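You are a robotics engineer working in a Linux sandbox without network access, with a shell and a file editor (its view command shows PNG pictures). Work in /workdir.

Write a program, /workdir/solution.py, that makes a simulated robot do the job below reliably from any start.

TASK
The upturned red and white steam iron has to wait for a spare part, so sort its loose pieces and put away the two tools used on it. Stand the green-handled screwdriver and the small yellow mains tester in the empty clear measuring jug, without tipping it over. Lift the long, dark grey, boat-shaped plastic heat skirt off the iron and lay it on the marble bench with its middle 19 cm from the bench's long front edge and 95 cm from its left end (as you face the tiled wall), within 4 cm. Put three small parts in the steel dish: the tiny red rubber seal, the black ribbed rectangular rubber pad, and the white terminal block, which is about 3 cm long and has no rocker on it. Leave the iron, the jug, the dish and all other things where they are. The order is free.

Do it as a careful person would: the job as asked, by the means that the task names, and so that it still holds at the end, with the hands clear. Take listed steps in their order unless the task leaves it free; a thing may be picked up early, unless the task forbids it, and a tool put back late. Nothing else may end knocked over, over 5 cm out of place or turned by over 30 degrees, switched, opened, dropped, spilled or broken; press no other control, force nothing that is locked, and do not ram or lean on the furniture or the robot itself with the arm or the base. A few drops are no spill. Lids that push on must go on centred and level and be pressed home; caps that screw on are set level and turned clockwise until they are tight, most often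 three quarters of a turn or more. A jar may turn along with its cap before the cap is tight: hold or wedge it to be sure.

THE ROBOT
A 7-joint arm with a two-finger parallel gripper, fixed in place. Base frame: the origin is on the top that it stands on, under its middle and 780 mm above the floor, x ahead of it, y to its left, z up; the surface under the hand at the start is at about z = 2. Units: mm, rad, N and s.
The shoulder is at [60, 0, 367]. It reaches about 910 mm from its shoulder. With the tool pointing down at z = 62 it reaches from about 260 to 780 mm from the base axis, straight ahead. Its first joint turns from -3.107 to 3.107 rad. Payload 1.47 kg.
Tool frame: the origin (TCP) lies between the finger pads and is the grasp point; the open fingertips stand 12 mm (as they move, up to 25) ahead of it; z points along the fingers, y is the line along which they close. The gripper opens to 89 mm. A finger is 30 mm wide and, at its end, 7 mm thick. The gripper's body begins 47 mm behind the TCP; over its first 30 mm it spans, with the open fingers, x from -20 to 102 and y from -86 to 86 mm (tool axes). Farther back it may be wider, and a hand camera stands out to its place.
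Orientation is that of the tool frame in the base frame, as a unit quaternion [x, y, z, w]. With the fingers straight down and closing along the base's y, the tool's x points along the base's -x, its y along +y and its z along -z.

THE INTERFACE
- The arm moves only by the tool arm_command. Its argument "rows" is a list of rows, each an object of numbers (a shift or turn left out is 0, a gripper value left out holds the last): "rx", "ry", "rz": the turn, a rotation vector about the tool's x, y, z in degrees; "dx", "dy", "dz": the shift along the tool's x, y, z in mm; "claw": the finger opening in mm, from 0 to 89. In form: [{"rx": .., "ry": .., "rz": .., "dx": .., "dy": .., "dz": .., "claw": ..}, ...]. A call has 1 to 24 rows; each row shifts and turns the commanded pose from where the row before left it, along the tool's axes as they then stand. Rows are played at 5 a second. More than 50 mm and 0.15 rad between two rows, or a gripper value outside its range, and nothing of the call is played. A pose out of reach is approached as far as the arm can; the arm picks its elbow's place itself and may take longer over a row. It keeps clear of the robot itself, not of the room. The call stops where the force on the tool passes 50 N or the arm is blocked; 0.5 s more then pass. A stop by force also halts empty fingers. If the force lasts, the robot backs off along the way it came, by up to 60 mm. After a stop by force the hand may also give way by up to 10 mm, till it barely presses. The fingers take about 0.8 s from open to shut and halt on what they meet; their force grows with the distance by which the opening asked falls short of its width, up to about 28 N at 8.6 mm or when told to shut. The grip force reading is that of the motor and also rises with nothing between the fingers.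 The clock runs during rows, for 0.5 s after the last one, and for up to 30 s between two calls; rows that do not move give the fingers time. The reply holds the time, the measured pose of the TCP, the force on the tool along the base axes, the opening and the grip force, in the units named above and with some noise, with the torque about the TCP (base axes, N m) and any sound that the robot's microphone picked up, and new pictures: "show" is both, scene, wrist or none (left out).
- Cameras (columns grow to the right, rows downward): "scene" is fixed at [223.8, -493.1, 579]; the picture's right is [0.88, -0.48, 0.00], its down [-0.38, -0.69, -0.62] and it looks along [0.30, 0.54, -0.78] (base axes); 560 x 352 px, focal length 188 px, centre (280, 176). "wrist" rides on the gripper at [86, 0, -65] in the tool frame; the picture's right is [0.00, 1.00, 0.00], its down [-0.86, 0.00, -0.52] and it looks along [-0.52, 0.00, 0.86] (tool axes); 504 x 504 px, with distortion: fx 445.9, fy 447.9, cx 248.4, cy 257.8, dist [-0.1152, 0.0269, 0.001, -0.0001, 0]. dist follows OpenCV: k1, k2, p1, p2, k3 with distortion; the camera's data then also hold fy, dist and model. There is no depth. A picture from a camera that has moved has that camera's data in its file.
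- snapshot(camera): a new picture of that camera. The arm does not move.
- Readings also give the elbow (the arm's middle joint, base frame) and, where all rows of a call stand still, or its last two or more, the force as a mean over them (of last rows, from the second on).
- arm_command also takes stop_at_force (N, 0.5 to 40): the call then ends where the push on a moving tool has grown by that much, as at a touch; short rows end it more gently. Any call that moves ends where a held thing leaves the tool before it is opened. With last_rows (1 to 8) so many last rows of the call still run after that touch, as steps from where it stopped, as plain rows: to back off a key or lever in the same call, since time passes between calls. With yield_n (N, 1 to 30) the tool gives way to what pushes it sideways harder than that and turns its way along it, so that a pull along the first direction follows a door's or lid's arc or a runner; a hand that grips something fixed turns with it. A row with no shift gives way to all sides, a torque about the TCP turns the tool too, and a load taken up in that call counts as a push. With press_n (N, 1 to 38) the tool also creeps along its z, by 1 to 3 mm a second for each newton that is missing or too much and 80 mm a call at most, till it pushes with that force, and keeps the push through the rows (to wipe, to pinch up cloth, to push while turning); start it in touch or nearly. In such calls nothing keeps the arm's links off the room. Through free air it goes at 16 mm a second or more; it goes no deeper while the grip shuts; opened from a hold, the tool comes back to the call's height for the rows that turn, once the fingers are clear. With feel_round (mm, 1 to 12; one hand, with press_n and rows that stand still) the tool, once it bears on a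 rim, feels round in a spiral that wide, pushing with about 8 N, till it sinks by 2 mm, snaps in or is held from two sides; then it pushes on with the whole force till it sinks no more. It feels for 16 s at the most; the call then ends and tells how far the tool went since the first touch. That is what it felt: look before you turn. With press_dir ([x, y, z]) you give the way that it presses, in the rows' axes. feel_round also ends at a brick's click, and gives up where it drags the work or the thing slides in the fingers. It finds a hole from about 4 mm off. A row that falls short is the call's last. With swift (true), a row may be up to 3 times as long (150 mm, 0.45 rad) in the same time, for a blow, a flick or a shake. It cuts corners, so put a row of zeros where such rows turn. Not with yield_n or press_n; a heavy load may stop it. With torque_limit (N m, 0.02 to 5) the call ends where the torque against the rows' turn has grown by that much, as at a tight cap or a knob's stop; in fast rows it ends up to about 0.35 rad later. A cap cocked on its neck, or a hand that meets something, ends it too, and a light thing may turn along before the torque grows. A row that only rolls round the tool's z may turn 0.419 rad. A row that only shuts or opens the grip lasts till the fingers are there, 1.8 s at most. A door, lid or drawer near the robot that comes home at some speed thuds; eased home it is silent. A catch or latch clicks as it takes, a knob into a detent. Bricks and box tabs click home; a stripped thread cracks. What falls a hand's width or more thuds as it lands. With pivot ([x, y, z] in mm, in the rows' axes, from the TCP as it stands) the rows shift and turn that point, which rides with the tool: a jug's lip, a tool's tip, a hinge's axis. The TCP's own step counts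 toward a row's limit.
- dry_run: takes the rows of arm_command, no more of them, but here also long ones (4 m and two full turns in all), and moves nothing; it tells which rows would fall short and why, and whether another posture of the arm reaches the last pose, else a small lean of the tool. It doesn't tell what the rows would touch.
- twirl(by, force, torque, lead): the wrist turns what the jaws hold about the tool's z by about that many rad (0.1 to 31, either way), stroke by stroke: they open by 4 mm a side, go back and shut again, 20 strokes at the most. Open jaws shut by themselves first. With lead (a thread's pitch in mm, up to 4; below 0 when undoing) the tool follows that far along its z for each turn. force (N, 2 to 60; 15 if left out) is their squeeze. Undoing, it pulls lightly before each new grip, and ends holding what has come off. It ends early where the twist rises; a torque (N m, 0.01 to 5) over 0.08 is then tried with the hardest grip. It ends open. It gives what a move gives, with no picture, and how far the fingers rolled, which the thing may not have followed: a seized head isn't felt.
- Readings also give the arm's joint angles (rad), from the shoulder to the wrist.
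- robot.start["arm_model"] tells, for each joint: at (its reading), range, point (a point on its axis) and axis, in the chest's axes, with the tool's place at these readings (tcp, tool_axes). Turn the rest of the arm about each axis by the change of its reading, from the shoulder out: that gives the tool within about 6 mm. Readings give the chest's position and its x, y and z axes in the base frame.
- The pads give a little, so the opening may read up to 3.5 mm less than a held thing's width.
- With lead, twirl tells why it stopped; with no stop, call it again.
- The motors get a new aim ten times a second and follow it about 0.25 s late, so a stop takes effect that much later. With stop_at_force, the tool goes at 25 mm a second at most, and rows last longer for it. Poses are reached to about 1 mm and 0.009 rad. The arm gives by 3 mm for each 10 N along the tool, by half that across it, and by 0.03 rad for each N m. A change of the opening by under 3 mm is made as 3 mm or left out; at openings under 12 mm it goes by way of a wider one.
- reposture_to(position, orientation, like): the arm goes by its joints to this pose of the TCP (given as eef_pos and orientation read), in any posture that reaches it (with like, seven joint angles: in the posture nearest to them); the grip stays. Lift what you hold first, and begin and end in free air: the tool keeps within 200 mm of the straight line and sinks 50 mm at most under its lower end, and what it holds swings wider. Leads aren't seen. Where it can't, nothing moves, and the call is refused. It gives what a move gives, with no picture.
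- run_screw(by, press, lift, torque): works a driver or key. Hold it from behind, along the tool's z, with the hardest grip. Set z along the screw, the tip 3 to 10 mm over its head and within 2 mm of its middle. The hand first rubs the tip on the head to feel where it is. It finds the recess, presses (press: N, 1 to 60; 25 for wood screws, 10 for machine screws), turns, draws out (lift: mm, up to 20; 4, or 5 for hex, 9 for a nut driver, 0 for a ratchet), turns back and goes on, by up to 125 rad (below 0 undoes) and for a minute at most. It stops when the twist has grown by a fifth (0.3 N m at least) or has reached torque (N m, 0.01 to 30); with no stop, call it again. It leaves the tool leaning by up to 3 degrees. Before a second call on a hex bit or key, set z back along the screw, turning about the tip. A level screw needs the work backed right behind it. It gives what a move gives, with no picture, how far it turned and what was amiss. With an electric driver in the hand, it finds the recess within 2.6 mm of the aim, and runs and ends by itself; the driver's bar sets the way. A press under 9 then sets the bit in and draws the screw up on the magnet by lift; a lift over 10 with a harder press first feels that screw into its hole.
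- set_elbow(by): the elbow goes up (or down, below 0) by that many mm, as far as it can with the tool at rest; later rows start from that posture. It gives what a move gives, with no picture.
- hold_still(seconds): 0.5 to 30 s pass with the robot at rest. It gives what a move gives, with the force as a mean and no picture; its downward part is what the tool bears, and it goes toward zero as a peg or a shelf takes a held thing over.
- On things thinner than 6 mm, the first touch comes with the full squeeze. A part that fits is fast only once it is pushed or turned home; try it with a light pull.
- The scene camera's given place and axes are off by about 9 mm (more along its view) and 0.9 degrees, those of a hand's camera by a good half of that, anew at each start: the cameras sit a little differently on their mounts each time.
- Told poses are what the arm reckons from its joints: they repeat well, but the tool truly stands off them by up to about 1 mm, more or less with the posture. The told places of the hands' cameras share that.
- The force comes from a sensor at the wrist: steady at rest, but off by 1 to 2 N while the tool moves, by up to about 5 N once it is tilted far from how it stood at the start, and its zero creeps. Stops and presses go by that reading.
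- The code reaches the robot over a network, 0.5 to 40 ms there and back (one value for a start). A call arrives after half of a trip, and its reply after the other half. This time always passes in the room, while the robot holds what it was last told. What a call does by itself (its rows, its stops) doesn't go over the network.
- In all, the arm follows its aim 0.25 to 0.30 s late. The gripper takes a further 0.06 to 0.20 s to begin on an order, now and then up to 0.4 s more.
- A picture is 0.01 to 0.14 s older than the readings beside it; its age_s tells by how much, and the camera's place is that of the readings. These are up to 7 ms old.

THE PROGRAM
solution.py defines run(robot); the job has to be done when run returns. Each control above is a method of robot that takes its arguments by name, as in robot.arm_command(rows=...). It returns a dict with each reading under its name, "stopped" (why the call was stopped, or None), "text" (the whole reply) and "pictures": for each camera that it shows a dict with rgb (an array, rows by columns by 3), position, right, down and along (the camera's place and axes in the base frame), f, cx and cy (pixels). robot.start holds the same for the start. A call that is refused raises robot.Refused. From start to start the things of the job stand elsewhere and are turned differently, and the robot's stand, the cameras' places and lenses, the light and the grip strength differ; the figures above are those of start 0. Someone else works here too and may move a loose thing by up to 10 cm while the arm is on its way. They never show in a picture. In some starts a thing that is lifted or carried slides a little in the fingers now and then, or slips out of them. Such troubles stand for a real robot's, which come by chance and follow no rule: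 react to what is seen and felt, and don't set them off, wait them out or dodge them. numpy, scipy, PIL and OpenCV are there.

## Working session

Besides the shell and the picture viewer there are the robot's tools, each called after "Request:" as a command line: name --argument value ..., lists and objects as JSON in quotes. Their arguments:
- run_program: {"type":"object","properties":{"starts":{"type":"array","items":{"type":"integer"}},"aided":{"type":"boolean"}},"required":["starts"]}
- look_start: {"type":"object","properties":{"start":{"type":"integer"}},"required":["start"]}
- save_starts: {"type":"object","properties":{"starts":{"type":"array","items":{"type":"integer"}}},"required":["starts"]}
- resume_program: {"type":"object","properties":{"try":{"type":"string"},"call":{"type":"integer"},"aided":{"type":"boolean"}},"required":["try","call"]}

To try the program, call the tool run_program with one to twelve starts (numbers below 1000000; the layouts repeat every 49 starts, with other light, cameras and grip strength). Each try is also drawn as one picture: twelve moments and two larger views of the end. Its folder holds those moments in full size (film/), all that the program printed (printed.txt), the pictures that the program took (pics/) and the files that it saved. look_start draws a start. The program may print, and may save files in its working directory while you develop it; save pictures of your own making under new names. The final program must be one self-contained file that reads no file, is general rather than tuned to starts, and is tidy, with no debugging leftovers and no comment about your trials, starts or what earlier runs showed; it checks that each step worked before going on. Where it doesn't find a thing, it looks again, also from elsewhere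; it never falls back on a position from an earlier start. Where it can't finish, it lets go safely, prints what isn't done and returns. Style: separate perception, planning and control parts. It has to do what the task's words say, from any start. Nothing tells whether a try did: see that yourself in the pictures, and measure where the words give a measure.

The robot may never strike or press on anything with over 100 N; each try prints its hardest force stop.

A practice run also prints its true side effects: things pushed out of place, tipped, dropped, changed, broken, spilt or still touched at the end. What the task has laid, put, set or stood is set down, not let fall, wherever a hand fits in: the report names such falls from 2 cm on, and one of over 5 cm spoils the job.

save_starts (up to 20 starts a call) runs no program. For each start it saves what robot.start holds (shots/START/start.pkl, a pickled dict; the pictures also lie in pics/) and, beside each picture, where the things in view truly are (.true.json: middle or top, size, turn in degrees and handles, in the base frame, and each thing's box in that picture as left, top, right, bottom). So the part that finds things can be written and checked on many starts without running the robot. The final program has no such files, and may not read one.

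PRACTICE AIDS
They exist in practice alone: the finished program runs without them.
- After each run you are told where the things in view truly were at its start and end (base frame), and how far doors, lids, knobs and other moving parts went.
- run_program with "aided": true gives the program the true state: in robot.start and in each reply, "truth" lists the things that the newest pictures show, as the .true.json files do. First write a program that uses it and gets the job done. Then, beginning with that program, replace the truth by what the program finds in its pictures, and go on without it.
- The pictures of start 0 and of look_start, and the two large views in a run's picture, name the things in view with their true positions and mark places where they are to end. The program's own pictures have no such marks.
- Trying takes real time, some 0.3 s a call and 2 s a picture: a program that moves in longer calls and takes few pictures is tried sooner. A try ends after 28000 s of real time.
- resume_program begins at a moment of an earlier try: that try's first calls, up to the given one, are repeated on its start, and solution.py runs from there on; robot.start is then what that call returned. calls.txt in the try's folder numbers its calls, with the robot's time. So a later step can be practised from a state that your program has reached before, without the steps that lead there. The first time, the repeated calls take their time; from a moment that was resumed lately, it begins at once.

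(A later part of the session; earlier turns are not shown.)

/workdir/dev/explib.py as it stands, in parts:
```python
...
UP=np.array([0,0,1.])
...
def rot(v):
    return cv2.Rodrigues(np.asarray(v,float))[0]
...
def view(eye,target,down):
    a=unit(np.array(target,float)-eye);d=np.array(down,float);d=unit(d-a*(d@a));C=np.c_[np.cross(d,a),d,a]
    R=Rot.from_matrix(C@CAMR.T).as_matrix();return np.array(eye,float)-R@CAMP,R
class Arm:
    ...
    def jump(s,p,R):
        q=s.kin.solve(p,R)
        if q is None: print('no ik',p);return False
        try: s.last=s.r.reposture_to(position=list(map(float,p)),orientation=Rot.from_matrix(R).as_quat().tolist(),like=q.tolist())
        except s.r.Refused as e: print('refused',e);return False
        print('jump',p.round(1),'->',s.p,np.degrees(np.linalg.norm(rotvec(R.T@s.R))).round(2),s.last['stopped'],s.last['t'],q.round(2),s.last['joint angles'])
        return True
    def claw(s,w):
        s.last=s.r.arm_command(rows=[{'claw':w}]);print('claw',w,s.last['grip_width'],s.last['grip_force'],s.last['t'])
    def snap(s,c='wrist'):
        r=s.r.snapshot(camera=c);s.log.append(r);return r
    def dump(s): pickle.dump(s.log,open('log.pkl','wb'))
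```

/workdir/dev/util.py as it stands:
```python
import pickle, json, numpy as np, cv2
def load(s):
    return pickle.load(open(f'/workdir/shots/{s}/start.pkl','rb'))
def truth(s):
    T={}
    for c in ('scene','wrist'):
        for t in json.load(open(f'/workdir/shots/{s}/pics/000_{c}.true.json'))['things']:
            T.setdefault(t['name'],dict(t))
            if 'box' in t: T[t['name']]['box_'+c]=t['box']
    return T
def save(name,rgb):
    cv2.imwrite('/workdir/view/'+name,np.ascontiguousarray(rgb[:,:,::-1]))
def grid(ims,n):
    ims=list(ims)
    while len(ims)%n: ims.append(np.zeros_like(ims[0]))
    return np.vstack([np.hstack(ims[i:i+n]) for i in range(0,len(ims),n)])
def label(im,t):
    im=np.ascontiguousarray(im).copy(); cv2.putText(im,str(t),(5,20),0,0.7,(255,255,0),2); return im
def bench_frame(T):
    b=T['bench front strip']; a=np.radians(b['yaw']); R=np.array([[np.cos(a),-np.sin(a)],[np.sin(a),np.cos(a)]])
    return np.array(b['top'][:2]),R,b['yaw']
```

Request:
run_program --starts '[1]' --aided true

```text
start 1: the program ran to its end; ended at 33 s after 26 calls; force stops 0; side effects: none; picture: runs/005_start1/film.png
truly, at the start (base frame, mm): green screwdriver middle [363.0, 90.0, 17.0], turned 45.0 degrees; measuring jug middle [579.0, -331.0, 75.0], turned -45.0 degrees; yellow mains tester middle [463.0, -209.0, 9.0], turned -45.0 degrees; iron heat skirt middle [648.0, 175.0, 161.0], turned 102.0 degrees; bench front strip top [323.0, -313.0, 0.0], turned -45.0 degrees; red steam seal middle [542.0, -73.0, 6.0], turned -99.0 degrees; steel parts dish middle [375.0, -80.0, 23.0], turned 136.0 degrees; black ribbed rubber pad middle [358.0, -336.0, 6.0], turned 137.0 degrees; terminal block middle [604.0, -123.0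, 8.0], turned 133.0 degrees; bit case lid middle [480.0, 197.0, 39.0], turned to -0.0 degrees (shut 0.0, open 165.0); skirt's neutral contact middle [647.0, 83.0, 153.0], slid to -0.0 (shut 0.0, open 2.0); screwdriver bit case middle [472.0, 201.0, 30.0], turned -18.0 degrees; small screw middle [494.0, 135.0, 29.0], turned 165.0 degrees; skirt's live contact middle [686.0, 92.0, 153.0], slid to -0.0 (shut 0.0, open 2.0); large fibre router back antenna middle [596.0, 356.0, 90.0], turned to 17.7 degrees (shut 18.0, open 95.0); black cord clamp middle [542.0, 165.0, 29.0], turned -4.0 degrees
truly, at the end (base frame, mm): green screwdriver middle [363.0, 90.0, 17.0], turned 45.0 degrees; measuring jug middle [579.0, -331.0, 75.0], turned -45.0 degrees; yellow mains tester middle [463.0, -209.0, 9.0], turned -45.0 degrees; bench front strip top [323.0, -313.0, 0.0], turned -45.0 degrees; steel parts dish middle [375.0, -80.0, 23.0], turned 136.0 degrees; black ribbed rubber pad middle [358.0, -336.0, 6.0], turned 137.0 degrees
truly, parts that move: bit case lid turns from 0 (shut) to 165 (open) degrees: -0 at the start, -0 to -0 on the way, -0 at the end; skirt's neutral contact slides from 0 (shut) to 2 (open) mm: -0 at the start, -0 to -0 on the way, -0 at the end; skirt's live contact slides from 0 (shut) to 2 (open) mm: -0 at the start, -0 to -0 on the way, -0 at the end; large fibre router back antenna turns from 18 (shut) to 95 (open) degrees: 17.7 at the start, 17.7 to 17.7 on the way, 17.7 at the end; round modem antenna turns from 85 (shut) to 95 (open) degrees: 85.1 at the start, 85.1 to 85.1 on the way, 85.1 at the end; brass terminal screw turns from 0 (shut) to 1080 (open) degrees: 360 at the start, 360 to 360 on the way, 360 at the end; steel terminal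 screw turns from 0 (shut) to 1080 (open) degrees: 0 at the start, 0 to 0 on the way, 0 at the end; pliers handle turns from 0 (shut) to 32 (open) degrees: 0 at the start, 0 to 0 on the way, 0 at the end
<class 'list'>
jump [607.9 175.  350.9] -> [607.6 174.6 351.2] 0.12 None 4.3 [ 0.33  0.04  0.01  2.13 -0.38  0.49  0.63] [0.599, 0.035, -0.26, 2.131, -0.356, 0.485, 0.614]
jump [519.2 175.  257.8] -> [518.6 174.6 258.2] 0.27 None 6.9 [ 0.83  0.44 -0.1   2.65  0.73 -1.15 -0.  ] [0.819, 0.435, -0.094, 2.655, 0.737, -1.147, -0.009]
jump [609.1  36.  231.5] -> [609.7  36.  232.1] 0.17 None 10.3 [-0.25  0.41 -0.05  2.15  1.61  1.17 -1.45] [-0.262, 0.412, -0.038, 2.15, 1.609, 1.169, -1.447]
jump [686.1 175.  320.9] -> [686.1 175.2 320.8] 0.07 None 13.2 [ 0.27  0.6   0.01  1.24 -0.02  1.24  0.29] [0.274, 0.602, 0.007, 1.236, -0.023, 1.246, 0.286]
taken ['stopped', 'text', 'taken', 'truth', 'pictures']
jump [ 528.9 -321.   329.9] -> [ 528.5 -321.2  330.3] 0.23 None 15.6 [-0.65  0.08 -0.03  2.09  0.6   0.62 -1.12] [-0.562, 0.082, -0.122, 2.089, 0.616, 0.625, -1.126]
jump [ 437.9 -260.3  221.4] -> [ 437.9 -260.4  221.3] 0.25 None 18.4 [-1.48  0.57  0.52  2.78 -0.6  -1.11 -0.72] [-1.415, 0.559, 0.461, 2.773, -0.606, -1.134, -0.695]
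jump [ 422.9 -209.   129.9] -> [ 423.  -208.6  130.7] 0.31 None 21.8 [-0.31  0.18 -0.19  2.55  1.81  0.29 -2.24] [-0.325, 0.176, -0.169, 2.545, 1.813, 0.276, -2.238]
no ik [322.87279244  90.         229.94597852]
jump [ 330. -330.  330.] -> [ 329.5 -330.7  330.3] 0.16 None 24.7 [-0.87 -0.14 -0.01  2.19 -0.    1.1  -0.88] [-0.78, -0.141, -0.103, 2.185, -0.014, 1.098, -0.873]
claw 13 12.9 0.1 26.2
claw 89 88.8 0.1 27.8
jump [ 330. -330.  330.] -> [ 330.4 -330.   329.6] 0.16 None 30.3 [-0.88 -0.14 -0.01  2.19 -0.    1.1  -2.45] [-0.773, -0.143, -0.106, 2.189, -0.017, 1.094, -2.445]
claw 13 13.3 0.1 31.9
claw 89 88.8 0.1 33.5
t: 33.5
eef_pos: [330.5, -329.9, 329.4]
orientation: [0.706, 0.708, 0.0, 0.0]
force: [0.3, -0.4, -0.3]
mean force: [0.47, -0.22, -0.51]
moment: [0.07, 0.04, -0.01]
grip_width: 88.8
grip_force: 0.1
joint angles: [-0.773, -0.143, -0.106, 2.189, -0.017, 1.094, -2.443]
elbow: [63.1, -10.8, 664.2]
joints allow a turn about the tool's z of: [5.585, -0.524]
chest position: [0.1, 0.0, 367.1]
chest axes: [[1.0, 0.0, 0.0], [0.0, 1.0, 0.0], [0.0, 0.0, 1.0]]
```

```bash
cd /workdir/dev; ls ../runs/005_start1 ../runs/005_start1/pics; cat >> util.py <<'E'
def log(run):
    import glob
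    return pickle.load(open(glob.glob(f'/workdir/runs/{run}*/log.pkl')[0],'rb'))
def pic(r):
    return list(r['pictures'].values())[0]
def up(im,k):
    return cv2.resize(np.ascontiguousarray(im),None,fx=k,fy=k,interpolation=cv2.INTER_CUBIC)
E
python3 -c "
from util import *
L=log('005')
save('a.png',grid([up(pic(r)['rgb'],1.6) for r in L[:4]],2))
save('b.png',grid([pic(r)['rgb'] for r in L[4:7]+[L[9]]],2))
save('c.png',grid([up(pic(L[i])['rgb'][:260,100:460],2.2) for i in (7,8,10,11)],2))
"
```

```text
../runs/005_start1:
calls.txt
film
film.png
log.pkl
pics
printed.txt
solution.py

../runs/005_start1/pics:
000_scene.json
000_scene.png
000_wrist.json
000_wrist.png
002_wrist.json
002_wrist.png
005_wrist.json
005_wrist.png
007_wrist.json
007_wrist.png
010_wrist.json
010_wrist.png
012_wrist.json
012_wrist.png
015_wrist.json
015_wrist.png
017_wrist.json
017_wrist.png
020_scene.json
020_scene.png
022_scene.json
022_scene.png
023_wrist.json
023_wrist.png
026_scene.json
026_scene.png
028_scene.json
028_scene.png
029_wrist.json
029_wrist.png
```

View /workdir/view/a.png

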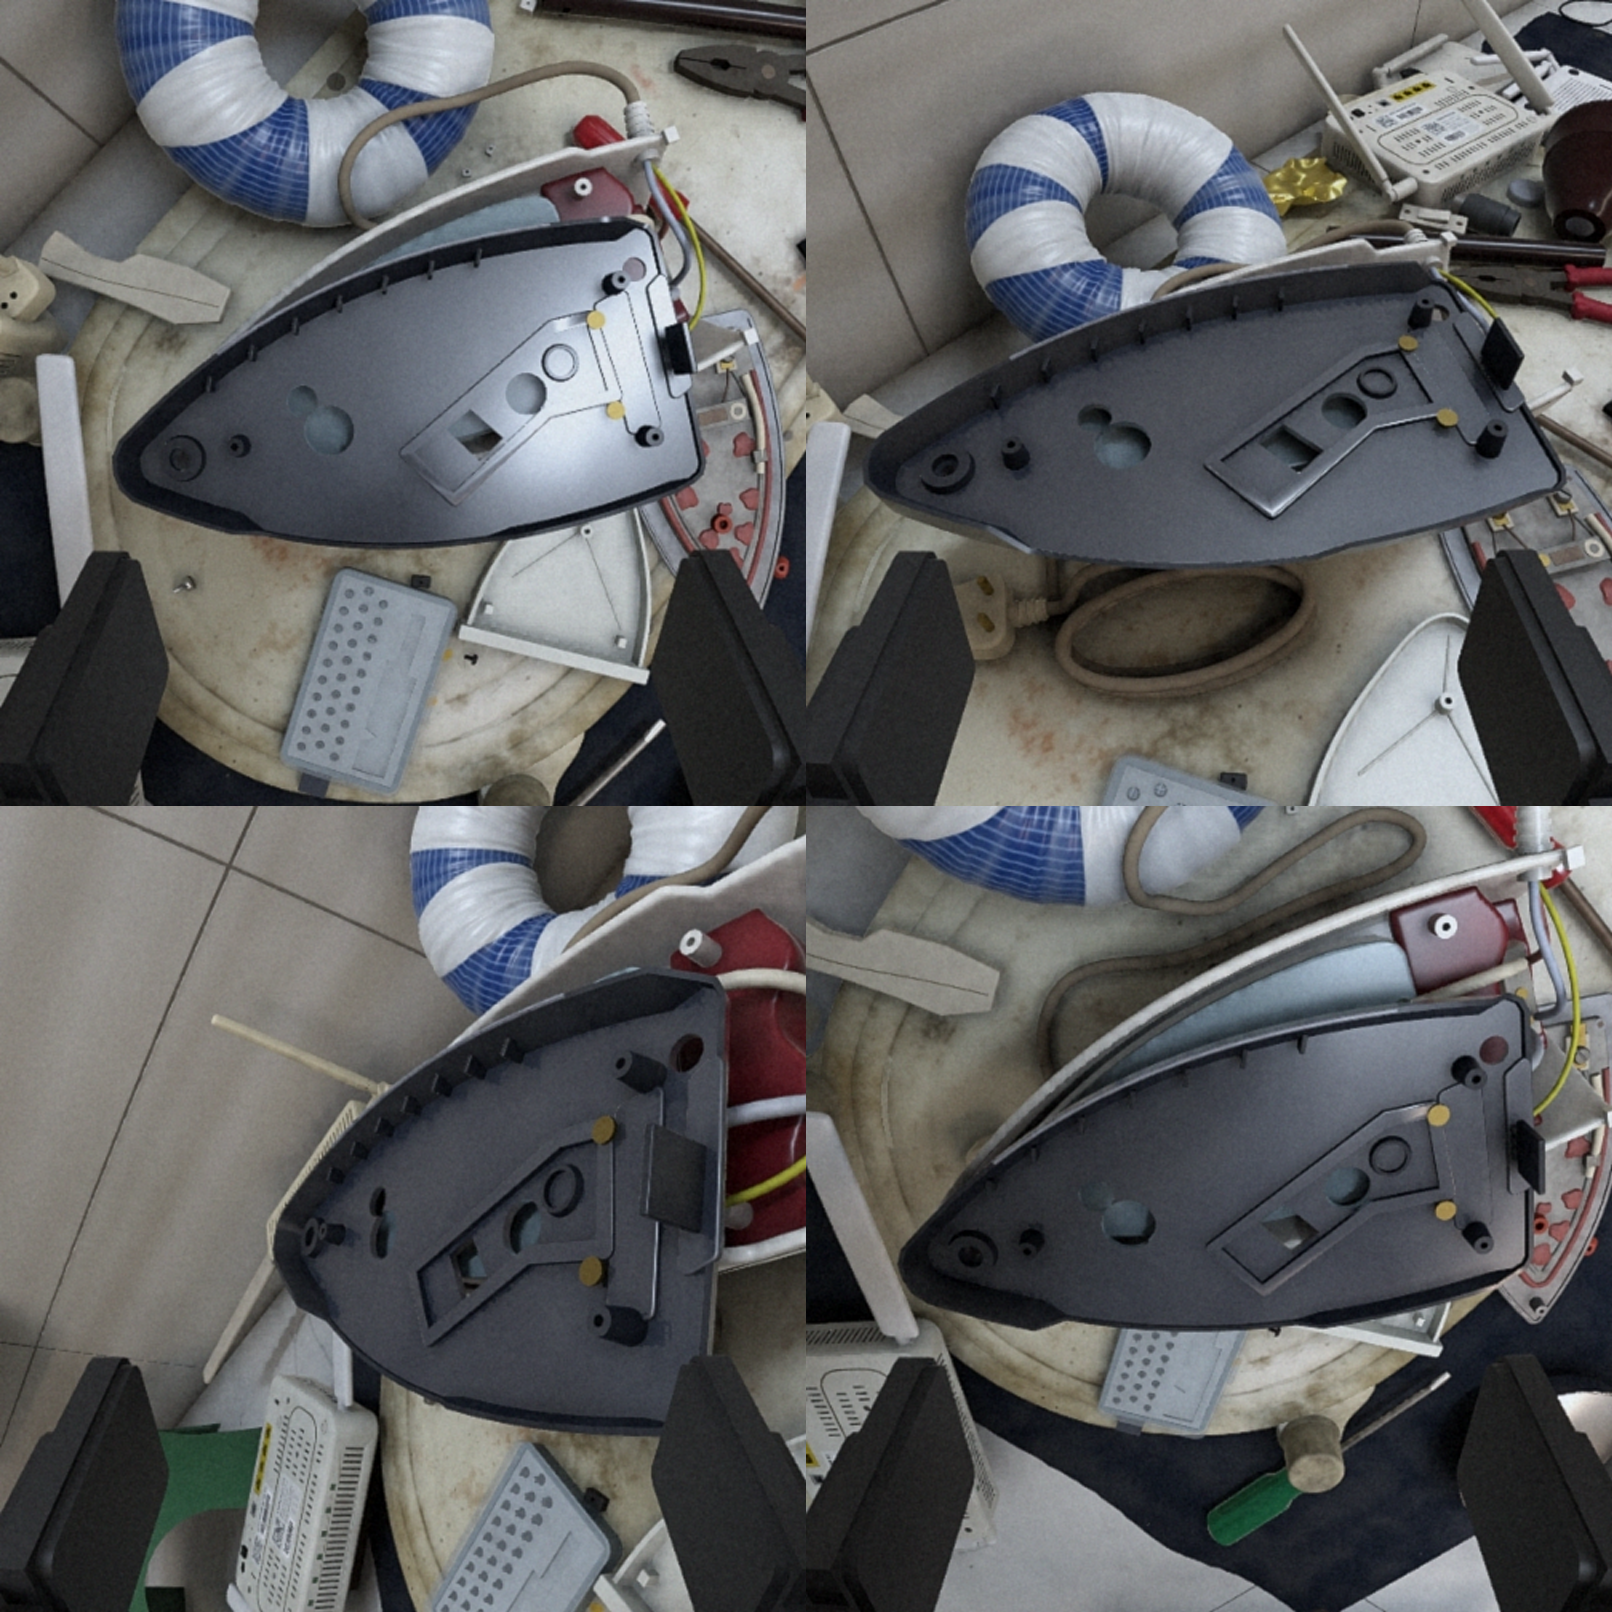

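View /workdir/view/b.png

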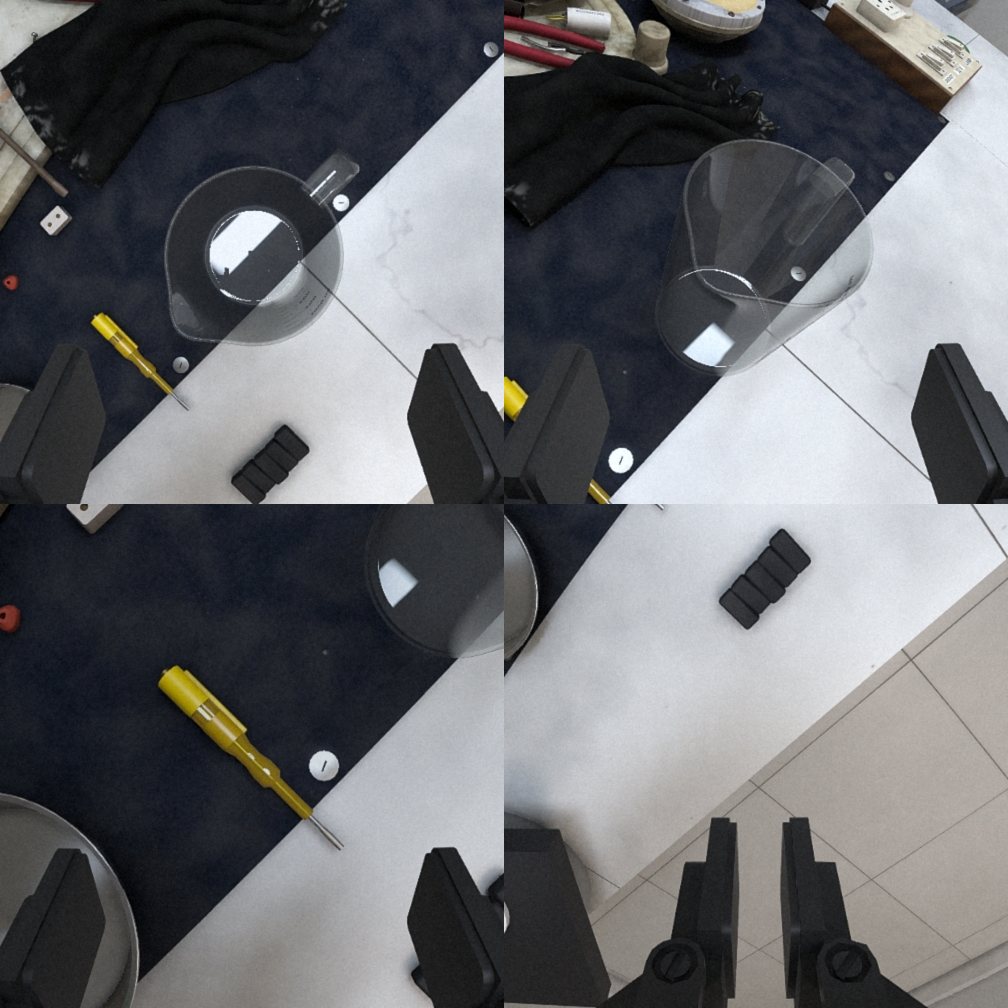

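View /workdir/view/c.png

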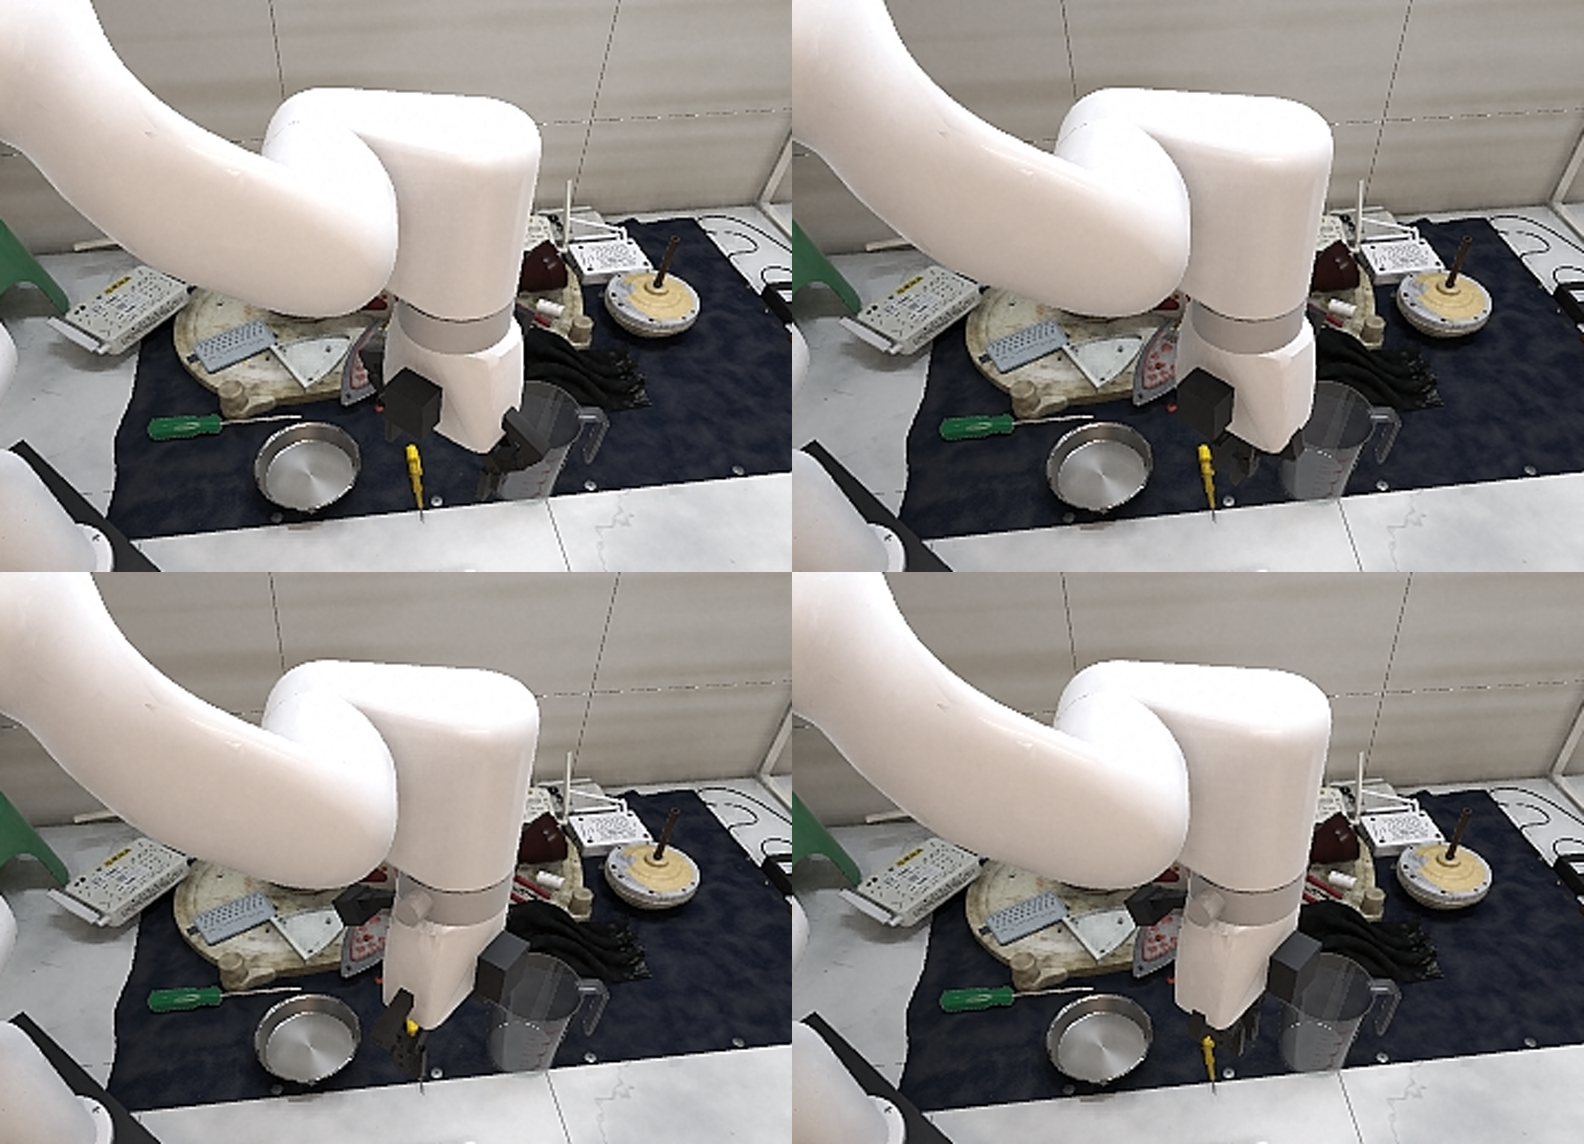

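```bash
cd /workdir/dev; cat > e2.py <<'E'
def run(robot):
    a=Arm(robot);T={t['name']:t for t in robot.start['truth']}
    for az in np.radians([45,20,-5,-30,-55]):
        u=np.array([np.cos(az),np.sin(az),0]);eye=np.array([60,0,580.])+470*u
        if a.jump(*view(eye,eye+u*np.tan(np.radians(8))-UP,-u)): a.snap()
    for az,lean,tw in [(-80,15,0),(-100,40,-50),(-110,45,-70)]:
        az=np.radians(az);u=np.array([np.cos(az),np.sin(az),0]);eye=np.array([60,0,560.])+430*u
        v=rot([0,0,np.radians(tw)])@u
        if a.jump(*view(eye,eye+v*np.tan(np.radians(lean))-UP,-v)): a.snap()
    c=robot.start['pictures']['scene']
    p=c['position']+330*c['along'];
    if p[2]>250 and np.hypot(p[0]-60,p[1])>280:
      for xs in (c['right'],c['along']):
        z=c['down'];x=xs;R=Rot.from_matrix(np.c_[x,np.cross(z,x),z]).as_matrix()
        if a.jump(p+90*z,R):
            a.snap('scene');a.claw(13);a.snap('scene');a.claw(89)
    a.dump()
E
cat explib.py e2.py > ../solution.py
```

```text
(no output)
```

Request:
run_program --starts '[2,8,16,6]' --aided true

```text
start 2: the program ran to its end; ended at 29 s after 25 calls; force stops 0; side effects: none; picture: runs/006_start2/film.png
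truly, at the start (base frame, mm): green screwdriver middle [393.0, 70.0, 17.0], turned 90.0 degrees; measuring jug middle [843.0, -75.0, 75.0], turned 0.0 degrees; yellow mains tester middle [675.0, -71.0, 9.0], turned 0.0 degrees; iron heat skirt middle [534.0, 332.0, 161.0], turned 147.0 degrees; bench front strip top [650.0, -243.0, 0.0], turned 0.0 degrees; red steam seal middle [705.0, 84.0, 6.0], turned -26.0 degrees; steel parts dish middle [469.0, -52.0, 23.0], turned 81.0 degrees; black ribbed rubber pad middle [569.0, -302.0, 6.0], turned -120.0 degrees; terminal block middle [613.0, 11.0, 8.0], turned 59.0 degrees; skirt's neutral contact middle [599.0, 266.0, 153.0], slid to -0.0 (shut 0.0, open 2.0); skirt's live contact middle [620.0, 300.0, 153.0], slid to -0.0 (shut 0.0, open 2.0); small screw middle [454.0, 194.0, 29.0], turned -150.0 degrees; iron heel cover middle [543.0, 192.0, 34.0], turned -22.0 degrees
truly, at the end (base frame, mm): measuring jug middle [843.0, -75.0, 75.0], turned 0.0 degrees; yellow mains tester middle [675.0, -71.0, 9.0], turned 0.0 degrees; iron heat skirt middle [534.0, 332.0, 161.0], turned 147.0 degrees; bench front strip top [650.0, -243.0, 0.0], turned 0.0 degrees; steel parts dish middle [469.0, -52.0, 23.0], turned 81.0 degrees; black ribbed rubber pad middle [569.0, -302.0, 6.0], turned -120.0 degrees
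truly, parts that move: skirt's neutral contact slides from 0 (shut) to 2 (open) mm: -0 at the start, -0 to -0 on the way, -0 at the end; skirt's live contact slides from 0 (shut) to 2 (open) mm: -0 at the start, -0 to -0 on the way, -0 at the end; large fibre router back antenna turns from 18 (shut) to 95 (open) degrees: 17.7 at the start, 17.7 to 17.7 on the way, 17.7 at the end; round modem antenna turns from 85 (shut) to 95 (open) degrees: 85.1 at the start, 85.1 to 85.1 on the way, 85.1 at the end; bit case lid turns from 0 (shut) to 165 (open) degrees: -0 at the start, -0 to -0 on the way, -0 at the end
jump [374.1 314.1 475.3] -> [374.  314.2 475.4] 0.14 None 3.6 [ 0.79 -0.6  -0.    2.45  0.    0.61 -0.  ] [0.784, -0.597, 0.003, 2.447, -0.002, 0.607, 0.003]
jump [477.4 151.9 475.3] -> [477.7 151.7 475. ] 0.27 None 5.1 [ 0.35 -0.6  -0.    2.45 -0.    0.61  0.  ] [0.349, -0.595, -0.002, 2.445, 0.009, 0.609, -0.009]
jump [502.5 -38.7 475.3] -> [502.6 -38.9 475.6] 0.31 None 6.4 [-0.09 -0.6   0.    2.45 -0.    0.61  0.  ] [-0.082, -0.595, -0.005, 2.443, 0.007, 0.613, -0.005]
jump [ 444.7 -222.1  475.3] -> [ 445.3 -221.2  475.1] 0.3 None 8.6 [-0.52 -0.6   0.    2.45 -0.    0.61  0.  ] [-0.51, -0.597, -0.01, 2.447, -0.014, 0.607, 0.007]
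jump [ 314.8 -363.9  475.3] -> [ 314.5 -363.3  475.4] 0.42 None 9.9 [-0.96 -0.6   0.    2.45 -0.    0.61  0.  ] [-0.934, -0.599, -0.024, 2.447, -0.012, 0.613, 0.009]
refused it found no way there; nothing moved
jump [ -43.7 -440.3  457.6] -> [ -43.2 -439.1  457.4] 0.17 None 13.0 [-1.67 -0.42  0.25  2.46 -1.34  1.03  1.95] [-1.625, -0.417, 0.215, 2.466, -1.353, 1.047, 1.95]
jump [-129.4 -404.1  460.9] -> [-128.8 -404.1  460.4] 0.33 None 15.2 [-1.75 -0.16  0.28  2.26 -1.27  1.51  2.1 ] [-1.709, -0.157, 0.243, 2.258, -1.279, 1.517, 2.105]
jump [ 402.6 -415.6  311.4] -> [ 402.3 -416.4  311.5] 0.19 None 19.4 [-0.84  0.03  0.06  2.21 -0.77  0.62 -0.19] [-1.166, 0.031, 0.389, 2.204, -0.787, 0.623, -0.182]
claw 13 13.3 0.1 21.1
claw 89 88.7 0.0 22.7
jump [ 402.6 -415.6  311.4] -> [ 402.2 -416.   312. ] 0.27 None 25.3 [-0.84  0.03  0.07  2.21 -0.77  0.62 -1.76] [-1.141, 0.03, 0.367, 2.206, -0.789, 0.62, -1.745]
claw 13 12.8 0.0 27.0
claw 89 88.7 0.1 28.6

start 8: the program ran to its end; ended at 26 s after 25 calls; force stops 0; side effects: none; picture: runs/006_start8/film.png
truly, at the start (base frame, mm): green screwdriver middle [363.0, 90.0, 17.0], turned 45.0 degrees; measuring jug middle [579.0, -331.0, 75.0], turned -45.0 degrees; yellow mains tester middle [463.0, -209.0, 9.0], turned -45.0 degrees; iron heat skirt middle [648.0, 175.0, 161.0], turned 102.0 degrees; bench front strip top [323.0, -313.0, 0.0], turned -45.0 degrees; red steam seal middle [602.0, -102.0, 6.0], turned 162.0 degrees; steel parts dish middle [329.0, -42.0, 23.0], turned 51.0 degrees; black ribbed rubber pad middle [204.0, -351.0, 6.0], turned -44.0 degrees; terminal block middle [576.0, -131.0, 8.0], turned -16.0 degrees; skirt's live contact middle [686.0, 92.0, 153.0], slid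 to -0.0 (shut 0.0, open 2.0); iron soleplate middle [599.0, -15.0, 35.0], turned -168.0 degrees; steel terminal screw middle [679.0, -18.0, 43.0], turned to 0.0 degrees (shut 0.0, open 1080.0); iron heel cover middle [555.0, 70.0, 34.0], turned -67.0 degrees; brass terminal screw middle [671.0, 21.0, 43.0], turned to 360.0 degrees (shut 0.0, open 1080.0); steam iron housing middle [684.0, 166.0, 87.0], turned 111.0 degrees
truly, at the end (base frame, mm): measuring jug middle [579.0, -331.0, 75.0], turned -45.0 degrees; yellow mains tester middle [463.0, -209.0, 9.0], turned -45.0 degrees; iron heat skirt middle [648.0, 175.0, 161.0], turned 102.0 degrees; black ribbed rubber pad middle [204.0, -351.0, 6.0], turned -44.0 degrees; terminal block middle [576.0, -131.0, 8.0], turned -16.0 degrees
truly, parts that move: skirt's live contact slides from 0 (shut) to 2 (open) mm: -0 at the start, -0 to -0 on the way, -0 at the end; steel terminal screw turns from 0 (shut) to 1080 (open) degrees: 0 at the start, 0 to 0 on the way, 0 at the end; brass terminal screw turns from 0 (shut) to 1080 (open) degrees: 360 at the start, 360 to 360 on the way, 360 at the end; bottom right small parts cabinet drawer slides from 0 (shut) to 125 (open) mm: 0 at the start, 0 to 0 on the way, 0 at the end; large fibre router front antenna turns from 4 (shut) to 95 (open) degrees: 4.4 at the start, 4.4 to 4.4 on the way, 4.4 at the end; large fibre router back antenna turns from 18 (shut) to 95 (open) degrees: 17.7 at the start, 17.7 to 17.7 on the way, 17.7 at the end; large fibre router power button slides from 0 (shut) to 2 (open) mm: -0 at the start, -0 to -0 on the way, -0 at the end; bit case lid turns from 0 (shut) to 165 (open) degrees: -0 at the start, -0 to -0 on the way, -0 at the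 end
jump [374.1 314.1 475.3] -> [374.6 313.9 475.3] 0.11 None 3.8 [ 0.79 -0.6  -0.    2.45 -0.    0.61  0.  ] [0.766, -0.593, 0.014, 2.443, 0.019, 0.613, -0.017]
jump [477.4 151.9 475.3] -> [477.2 151.1 475.3] 0.16 None 5.2 [ 0.35 -0.6  -0.    2.45  0.    0.61  0.  ] [0.346, -0.599, 0.0, 2.449, 0.003, 0.607, -0.002]
jump [502.5 -38.7 475.3] -> [502.7 -39.7 476.1] 0.37 None 6.5 [-0.09 -0.6  -0.    2.45  0.    0.61 -0.  ] [-0.087, -0.593, -0.003, 2.443, 0.007, 0.611, -0.005]
jump [ 444.7 -222.1  475.3] -> [ 444.5 -222.5  474.9] 0.17 None 8.0 [-0.52 -0.6  -0.    2.45  0.    0.61 -0.  ] [-0.511, -0.595, -0.012, 2.445, -0.009, 0.611, 0.007]
jump [ 314.8 -363.9  475.3] -> [ 314.6 -363.5  475.1] 0.09 None 9.4 [-0.96 -0.6  -0.    2.45  0.    0.61 -0.  ] [-0.939, -0.599, -0.017, 2.449, -0.019, 0.607, 0.012]
refused it found no way there; nothing moved
jump [ -43.7 -440.3  457.6] -> [ -43.9 -440.5  456.9] 0.34 None 12.4 [-1.67 -0.42  0.25  2.46 -1.34  1.03  1.95] [-1.632, -0.415, 0.216, 2.466, -1.356, 1.04, 1.957]
jump [-129.4 -404.1  460.9] -> [-129.3 -404.2  460.7] 0.35 None 13.8 [-1.75 -0.16  0.28  2.26 -1.27  1.51  2.1 ] [-1.716, -0.164, 0.244, 2.262, -1.279, 1.506, 2.107]
jump [ 114.6 -506.5  431.5] -> [ 114.5 -506.5  431.1] 0.28 None 17.2 [-1.47 -0.31  0.11  2.34 -0.91  0.56 -0.27] [-1.393, -0.305, 0.045, 2.337, -0.939, 0.585, -0.253]
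claw 13 12.8 0.2 18.8
claw 89 88.9 0.1 20.4
jump [ 114.6 -506.5  431.5] -> [ 114.7 -506.5  431.2] 0.05 None 22.9 [-1.4  -0.31  0.05  2.34 -0.93  0.58 -1.83] [-1.332, -0.305, -0.009, 2.335, -0.962, 0.597, -1.808]
claw 13 12.8 0.1 24.5
claw 89 88.4 0.1 26.1

start 16: the program ran to its end; ended at 13 s after 15 calls; force stops 0; side effects: none; picture: runs/006_start16/film.png
truly, at the start (base frame, mm): green screwdriver middle [193.0, 320.0, 17.0], turned 90.0 degrees; measuring jug middle [643.0, 175.0, 75.0], turned 0.0 degrees; yellow mains tester middle [475.0, 179.0, 9.0], turned 0.0 degrees; iron heat skirt middle [334.0, 582.0, 161.0], turned 147.0 degrees; bench front strip top [450.0, 7.0, 0.0], turned 0.0 degrees; red steam seal middle [479.0, 291.0, 6.0], turned -52.0 degrees; steel parts dish middle [298.0, 199.0, 23.0], turned -83.0 degrees; black ribbed rubber pad middle [454.0, 49.0, 6.0], turned -113.0 degrees; terminal block middle [439.0, 293.0, 8.0], turned 67.0 degrees
truly, at the end (base frame, mm): green screwdriver middle [193.0, 320.0, 17.0], turned 90.0 degrees; measuring jug middle [643.0, 175.0, 75.0], turned 0.0 degrees; yellow mains tester middle [475.0, 179.0, 9.0], turned 0.0 degrees; iron heat skirt middle [334.0, 582.0, 161.0], turned 147.0 degrees; bench front strip top [450.0, 7.0, 0.0], turned 0.0 degrees; steel parts dish middle [298.0, 199.0, 23.0], turned -83.0 degrees; black ribbed rubber pad middle [454.0, 49.0, 6.0], turned -113.0 degrees; terminal block middle [439.0, 293.0, 8.0], turned 67.0 degrees
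truly, parts that move: skirt's neutral contact slides from 0 (shut) to 2 (open) mm: -0 at the start, -0 to -0 on the way, -0 at the end; skirt's live contact slides from 0 (shut) to 2 (open) mm: -0 at the start, -0 to -0 on the way, -0 at the end
jump [374.1 314.1 475.3] -> [373.9 314.2 475.3] 0.21 None 3.5 [ 0.79 -0.6  -0.    2.45  0.    0.61 -0.  ] [0.77, -0.597, 0.014, 2.447, 0.019, 0.607, -0.016]
jump [477.4 151.9 475.3] -> [477.5 151.3 474.9] 0.16 None 5.0 [ 0.35 -0.6  -0.    2.45  0.    0.61 -0.  ] [0.342, -0.595, 0.005, 2.445, 0.009, 0.611, -0.012]
jump [502.5 -38.7 475.3] -> [502.3 -39.5 475.3] 0.44 None 6.2 [-0.09 -0.6  -0.    2.45  0.    0.61 -0.  ] [-0.084, -0.595, -0.007, 2.443, 0.003, 0.614, -0.003]
jump [ 444.7 -222.1  475.3] -> [ 444.1 -222.6  475.4] 0.37 None 7.5 [-0.52 -0.6  -0.    2.45  0.    0.61 -0.  ] [-0.511, -0.599, -0.014, 2.45, -0.003, 0.604, -0.002]
jump [ 314.8 -363.9  475.3] -> [ 314.9 -364.4  475.7] 0.21 None 8.9 [-0.96 -0.6  -0.    2.45  0.    0.61 -0.  ] [-0.948, -0.592, -0.01, 2.44, -0.014, 0.614, 0.012]
refused it found no way there; nothing moved
jump [ -43.7 -440.3  457.6] -> [ -43.9 -439.7  457.2] 0.29 None 11.9 [-1.67 -0.42  0.25  2.46 -1.34  1.03  1.95] [-1.623, -0.412, 0.211, 2.461, -1.349, 1.049, 1.946]
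jump [-129.4 -404.1  460.9] -> [-129.9 -404.1  460.7] 0.32 None 13.3 [-1.75 -0.16  0.28  2.26 -1.27  1.51  2.1 ] [-1.707, -0.164, 0.237, 2.26, -1.279, 1.508, 2.103]

start 6: the program ran to its end; ended at 28 s after 25 calls; force stops 0; side effects: none; picture: runs/006_start6/film.png
truly, at the start (base frame, mm): green screwdriver middle [443.0, 70.0, 17.0], turned 90.0 degrees; measuring jug middle [893.0, -75.0, 75.0], turned 0.0 degrees; yellow mains tester middle [725.0, -71.0, 9.0], turned 0.0 degrees; iron heat skirt middle [584.0, 332.0, 161.0], turned 147.0 degrees; bench front strip top [700.0, -243.0, 0.0], turned 0.0 degrees; red steam seal middle [773.0, -105.0, 6.0], turned -177.0 degrees; steel parts dish middle [473.0, -52.0, 23.0], turned -2.0 degrees; black ribbed rubber pad middle [761.0, -200.0, 6.0], turned -177.0 degrees; terminal block middle [755.0, 76.0, 8.0], turned -121.0 degrees
truly, at the end (base frame, mm): green screwdriver middle [443.0, 70.0, 17.0], turned 90.0 degrees; measuring jug middle [893.0, -75.0, 75.0], turned 0.0 degrees; yellow mains tester middle [725.0, -71.0, 9.0], turned 0.0 degrees; iron heat skirt middle [584.0, 332.0, 161.0], turned 147.0 degrees; bench front strip top [700.0, -243.0, 0.0], turned 0.0 degrees; steel parts dish middle [473.0, -52.0, 23.0], turned -2.0 degrees; black ribbed rubber pad middle [761.0, -200.0, 6.0], turned -177.0 degrees; terminal block middle [755.0, 76.0, 8.0], turned -121.0 degrees
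truly, parts that move: large fibre router back antenna turns from 18 (shut) to 95 (open) degrees: 17.7 at the start, 17.7 to 17.7 on the way, 17.7 at the end; top right small parts cabinet drawer slides from 0 (shut) to 125 (open) mm: 0 at the start, 0 to 0 on the way, 0 at the end; round modem antenna turns from 85 (shut) to 95 (open) degrees: 85.1 at the start, 85.1 to 85.1 on the way, 85.1 at the end; bottom right small parts cabinet drawer slides from 0 (shut) to 125 (open) mm: 0 at the start, 0 to 0 on the way, 0 at the end; skirt's neutral contact slides from 0 (shut) to 2 (open) mm: -0 at the start, -0 to -0 on the way, -0 at the end; skirt's live contact slides from 0 (shut) to 2 (open) mm: -0 at the start, -0 to -0 on the way, -0 at the end; bit case lid turns from 0 (shut) to 165 (open) degrees: -0 at the start, -0 to -0 on the way, -0 at the end
jump [374.1 314.1 475.3] -> [373.7 314.2 475.1] 0.25 None 3.6 [ 0.79 -0.6   0.    2.45  0.    0.61 -0.  ] [0.747, -0.595, 0.035, 2.443, 0.031, 0.613, -0.023]
jump [477.4 151.9 475.3] -> [477.4 152.  475.3] 0.16 None 5.0 [ 0.35 -0.6   0.    2.45  0.    0.61 -0.  ] [0.349, -0.597, 0.0, 2.447, 0.003, 0.609, -0.005]
jump [502.5 -38.7 475.3] -> [502.5 -39.3 475.5] 0.32 None 6.3 [-0.09 -0.6  -0.    2.45  0.    0.61 -0.  ] [-0.082, -0.593, -0.007, 2.443, 0.005, 0.611, -0.007]
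jump [ 444.7 -222.1  475.3] -> [ 444.5 -222.4  475.4] 0.35 None 7.8 [-0.52 -0.6   0.    2.45  0.    0.61 -0.  ] [-0.511, -0.595, -0.012, 2.445, -0.007, 0.609, -0.002]
jump [ 314.8 -363.9  475.3] -> [ 314.1 -364.6  474.6] 0.1 None 9.3 [-0.96 -0.6   0.    2.45  0.    0.61 -0.  ] [-0.944, -0.595, -0.016, 2.447, -0.017, 0.609, 0.01]
refused it found no way there; nothing moved
jump [ -43.7 -440.3  457.6] -> [ -44.3 -440.5  457.6] 0.2 None 12.4 [-1.67 -0.42  0.25  2.46 -1.34  1.03  1.95] [-1.625, -0.414, 0.211, 2.461, -1.351, 1.045, 1.948]
jump [-129.4 -404.1  460.9] -> [-129.5 -403.7  461.3] 0.36 None 13.8 [-1.75 -0.16  0.28  2.26 -1.27  1.51  2.1 ] [-1.709, -0.166, 0.239, 2.26, -1.278, 1.506, 2.101]
jump [  83.1 -420.   309.7] -> [  83.8 -420.6  309.7] 0.16 None 18.1 [-1.54 -0.45  0.02  2.77 -0.41  0.25 -1.01] [-1.504, -0.443, -0.024, 2.761, -0.452, 0.26, -0.984]
claw 13 13.3 0.0 19.8
claw 89 88.8 0.1 21.4
jump [  83.1 -420.   309.7] -> [  83.6 -420.1  309.4] 0.25 None 24.0 [-1.57 -0.45  0.05  2.77 -0.37  0.25 -2.61] [-1.529, -0.445, 0.003, 2.766, -0.422, 0.255, -2.578]
claw 13 12.7 0.0 25.6
claw 89 88.4 0.0 27.7
```

```bash
cd /workdir/dev; python3 -c "
from util import *
ims=[]
for s in (2,8,6):
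    L=log(f'006_start{s}'); ims+=[up(pic(r)['rgb'][:,170:400],1.6) for r in L[7:11]]
save('c.png',grid(ims,4))
ims=[]
for s in (6,8):
    L=log(f'006_start{s}'); ims+=[pic(r)['rgb'] for r in L[:7]]+[np.zeros((504,504,3),np.uint8)]
save('a.png',cv2.resize(grid(ims,4),None,fx=.8,fy=.8,interpolation=cv2.INTER_AREA))
"
```

```text
(no output)
```

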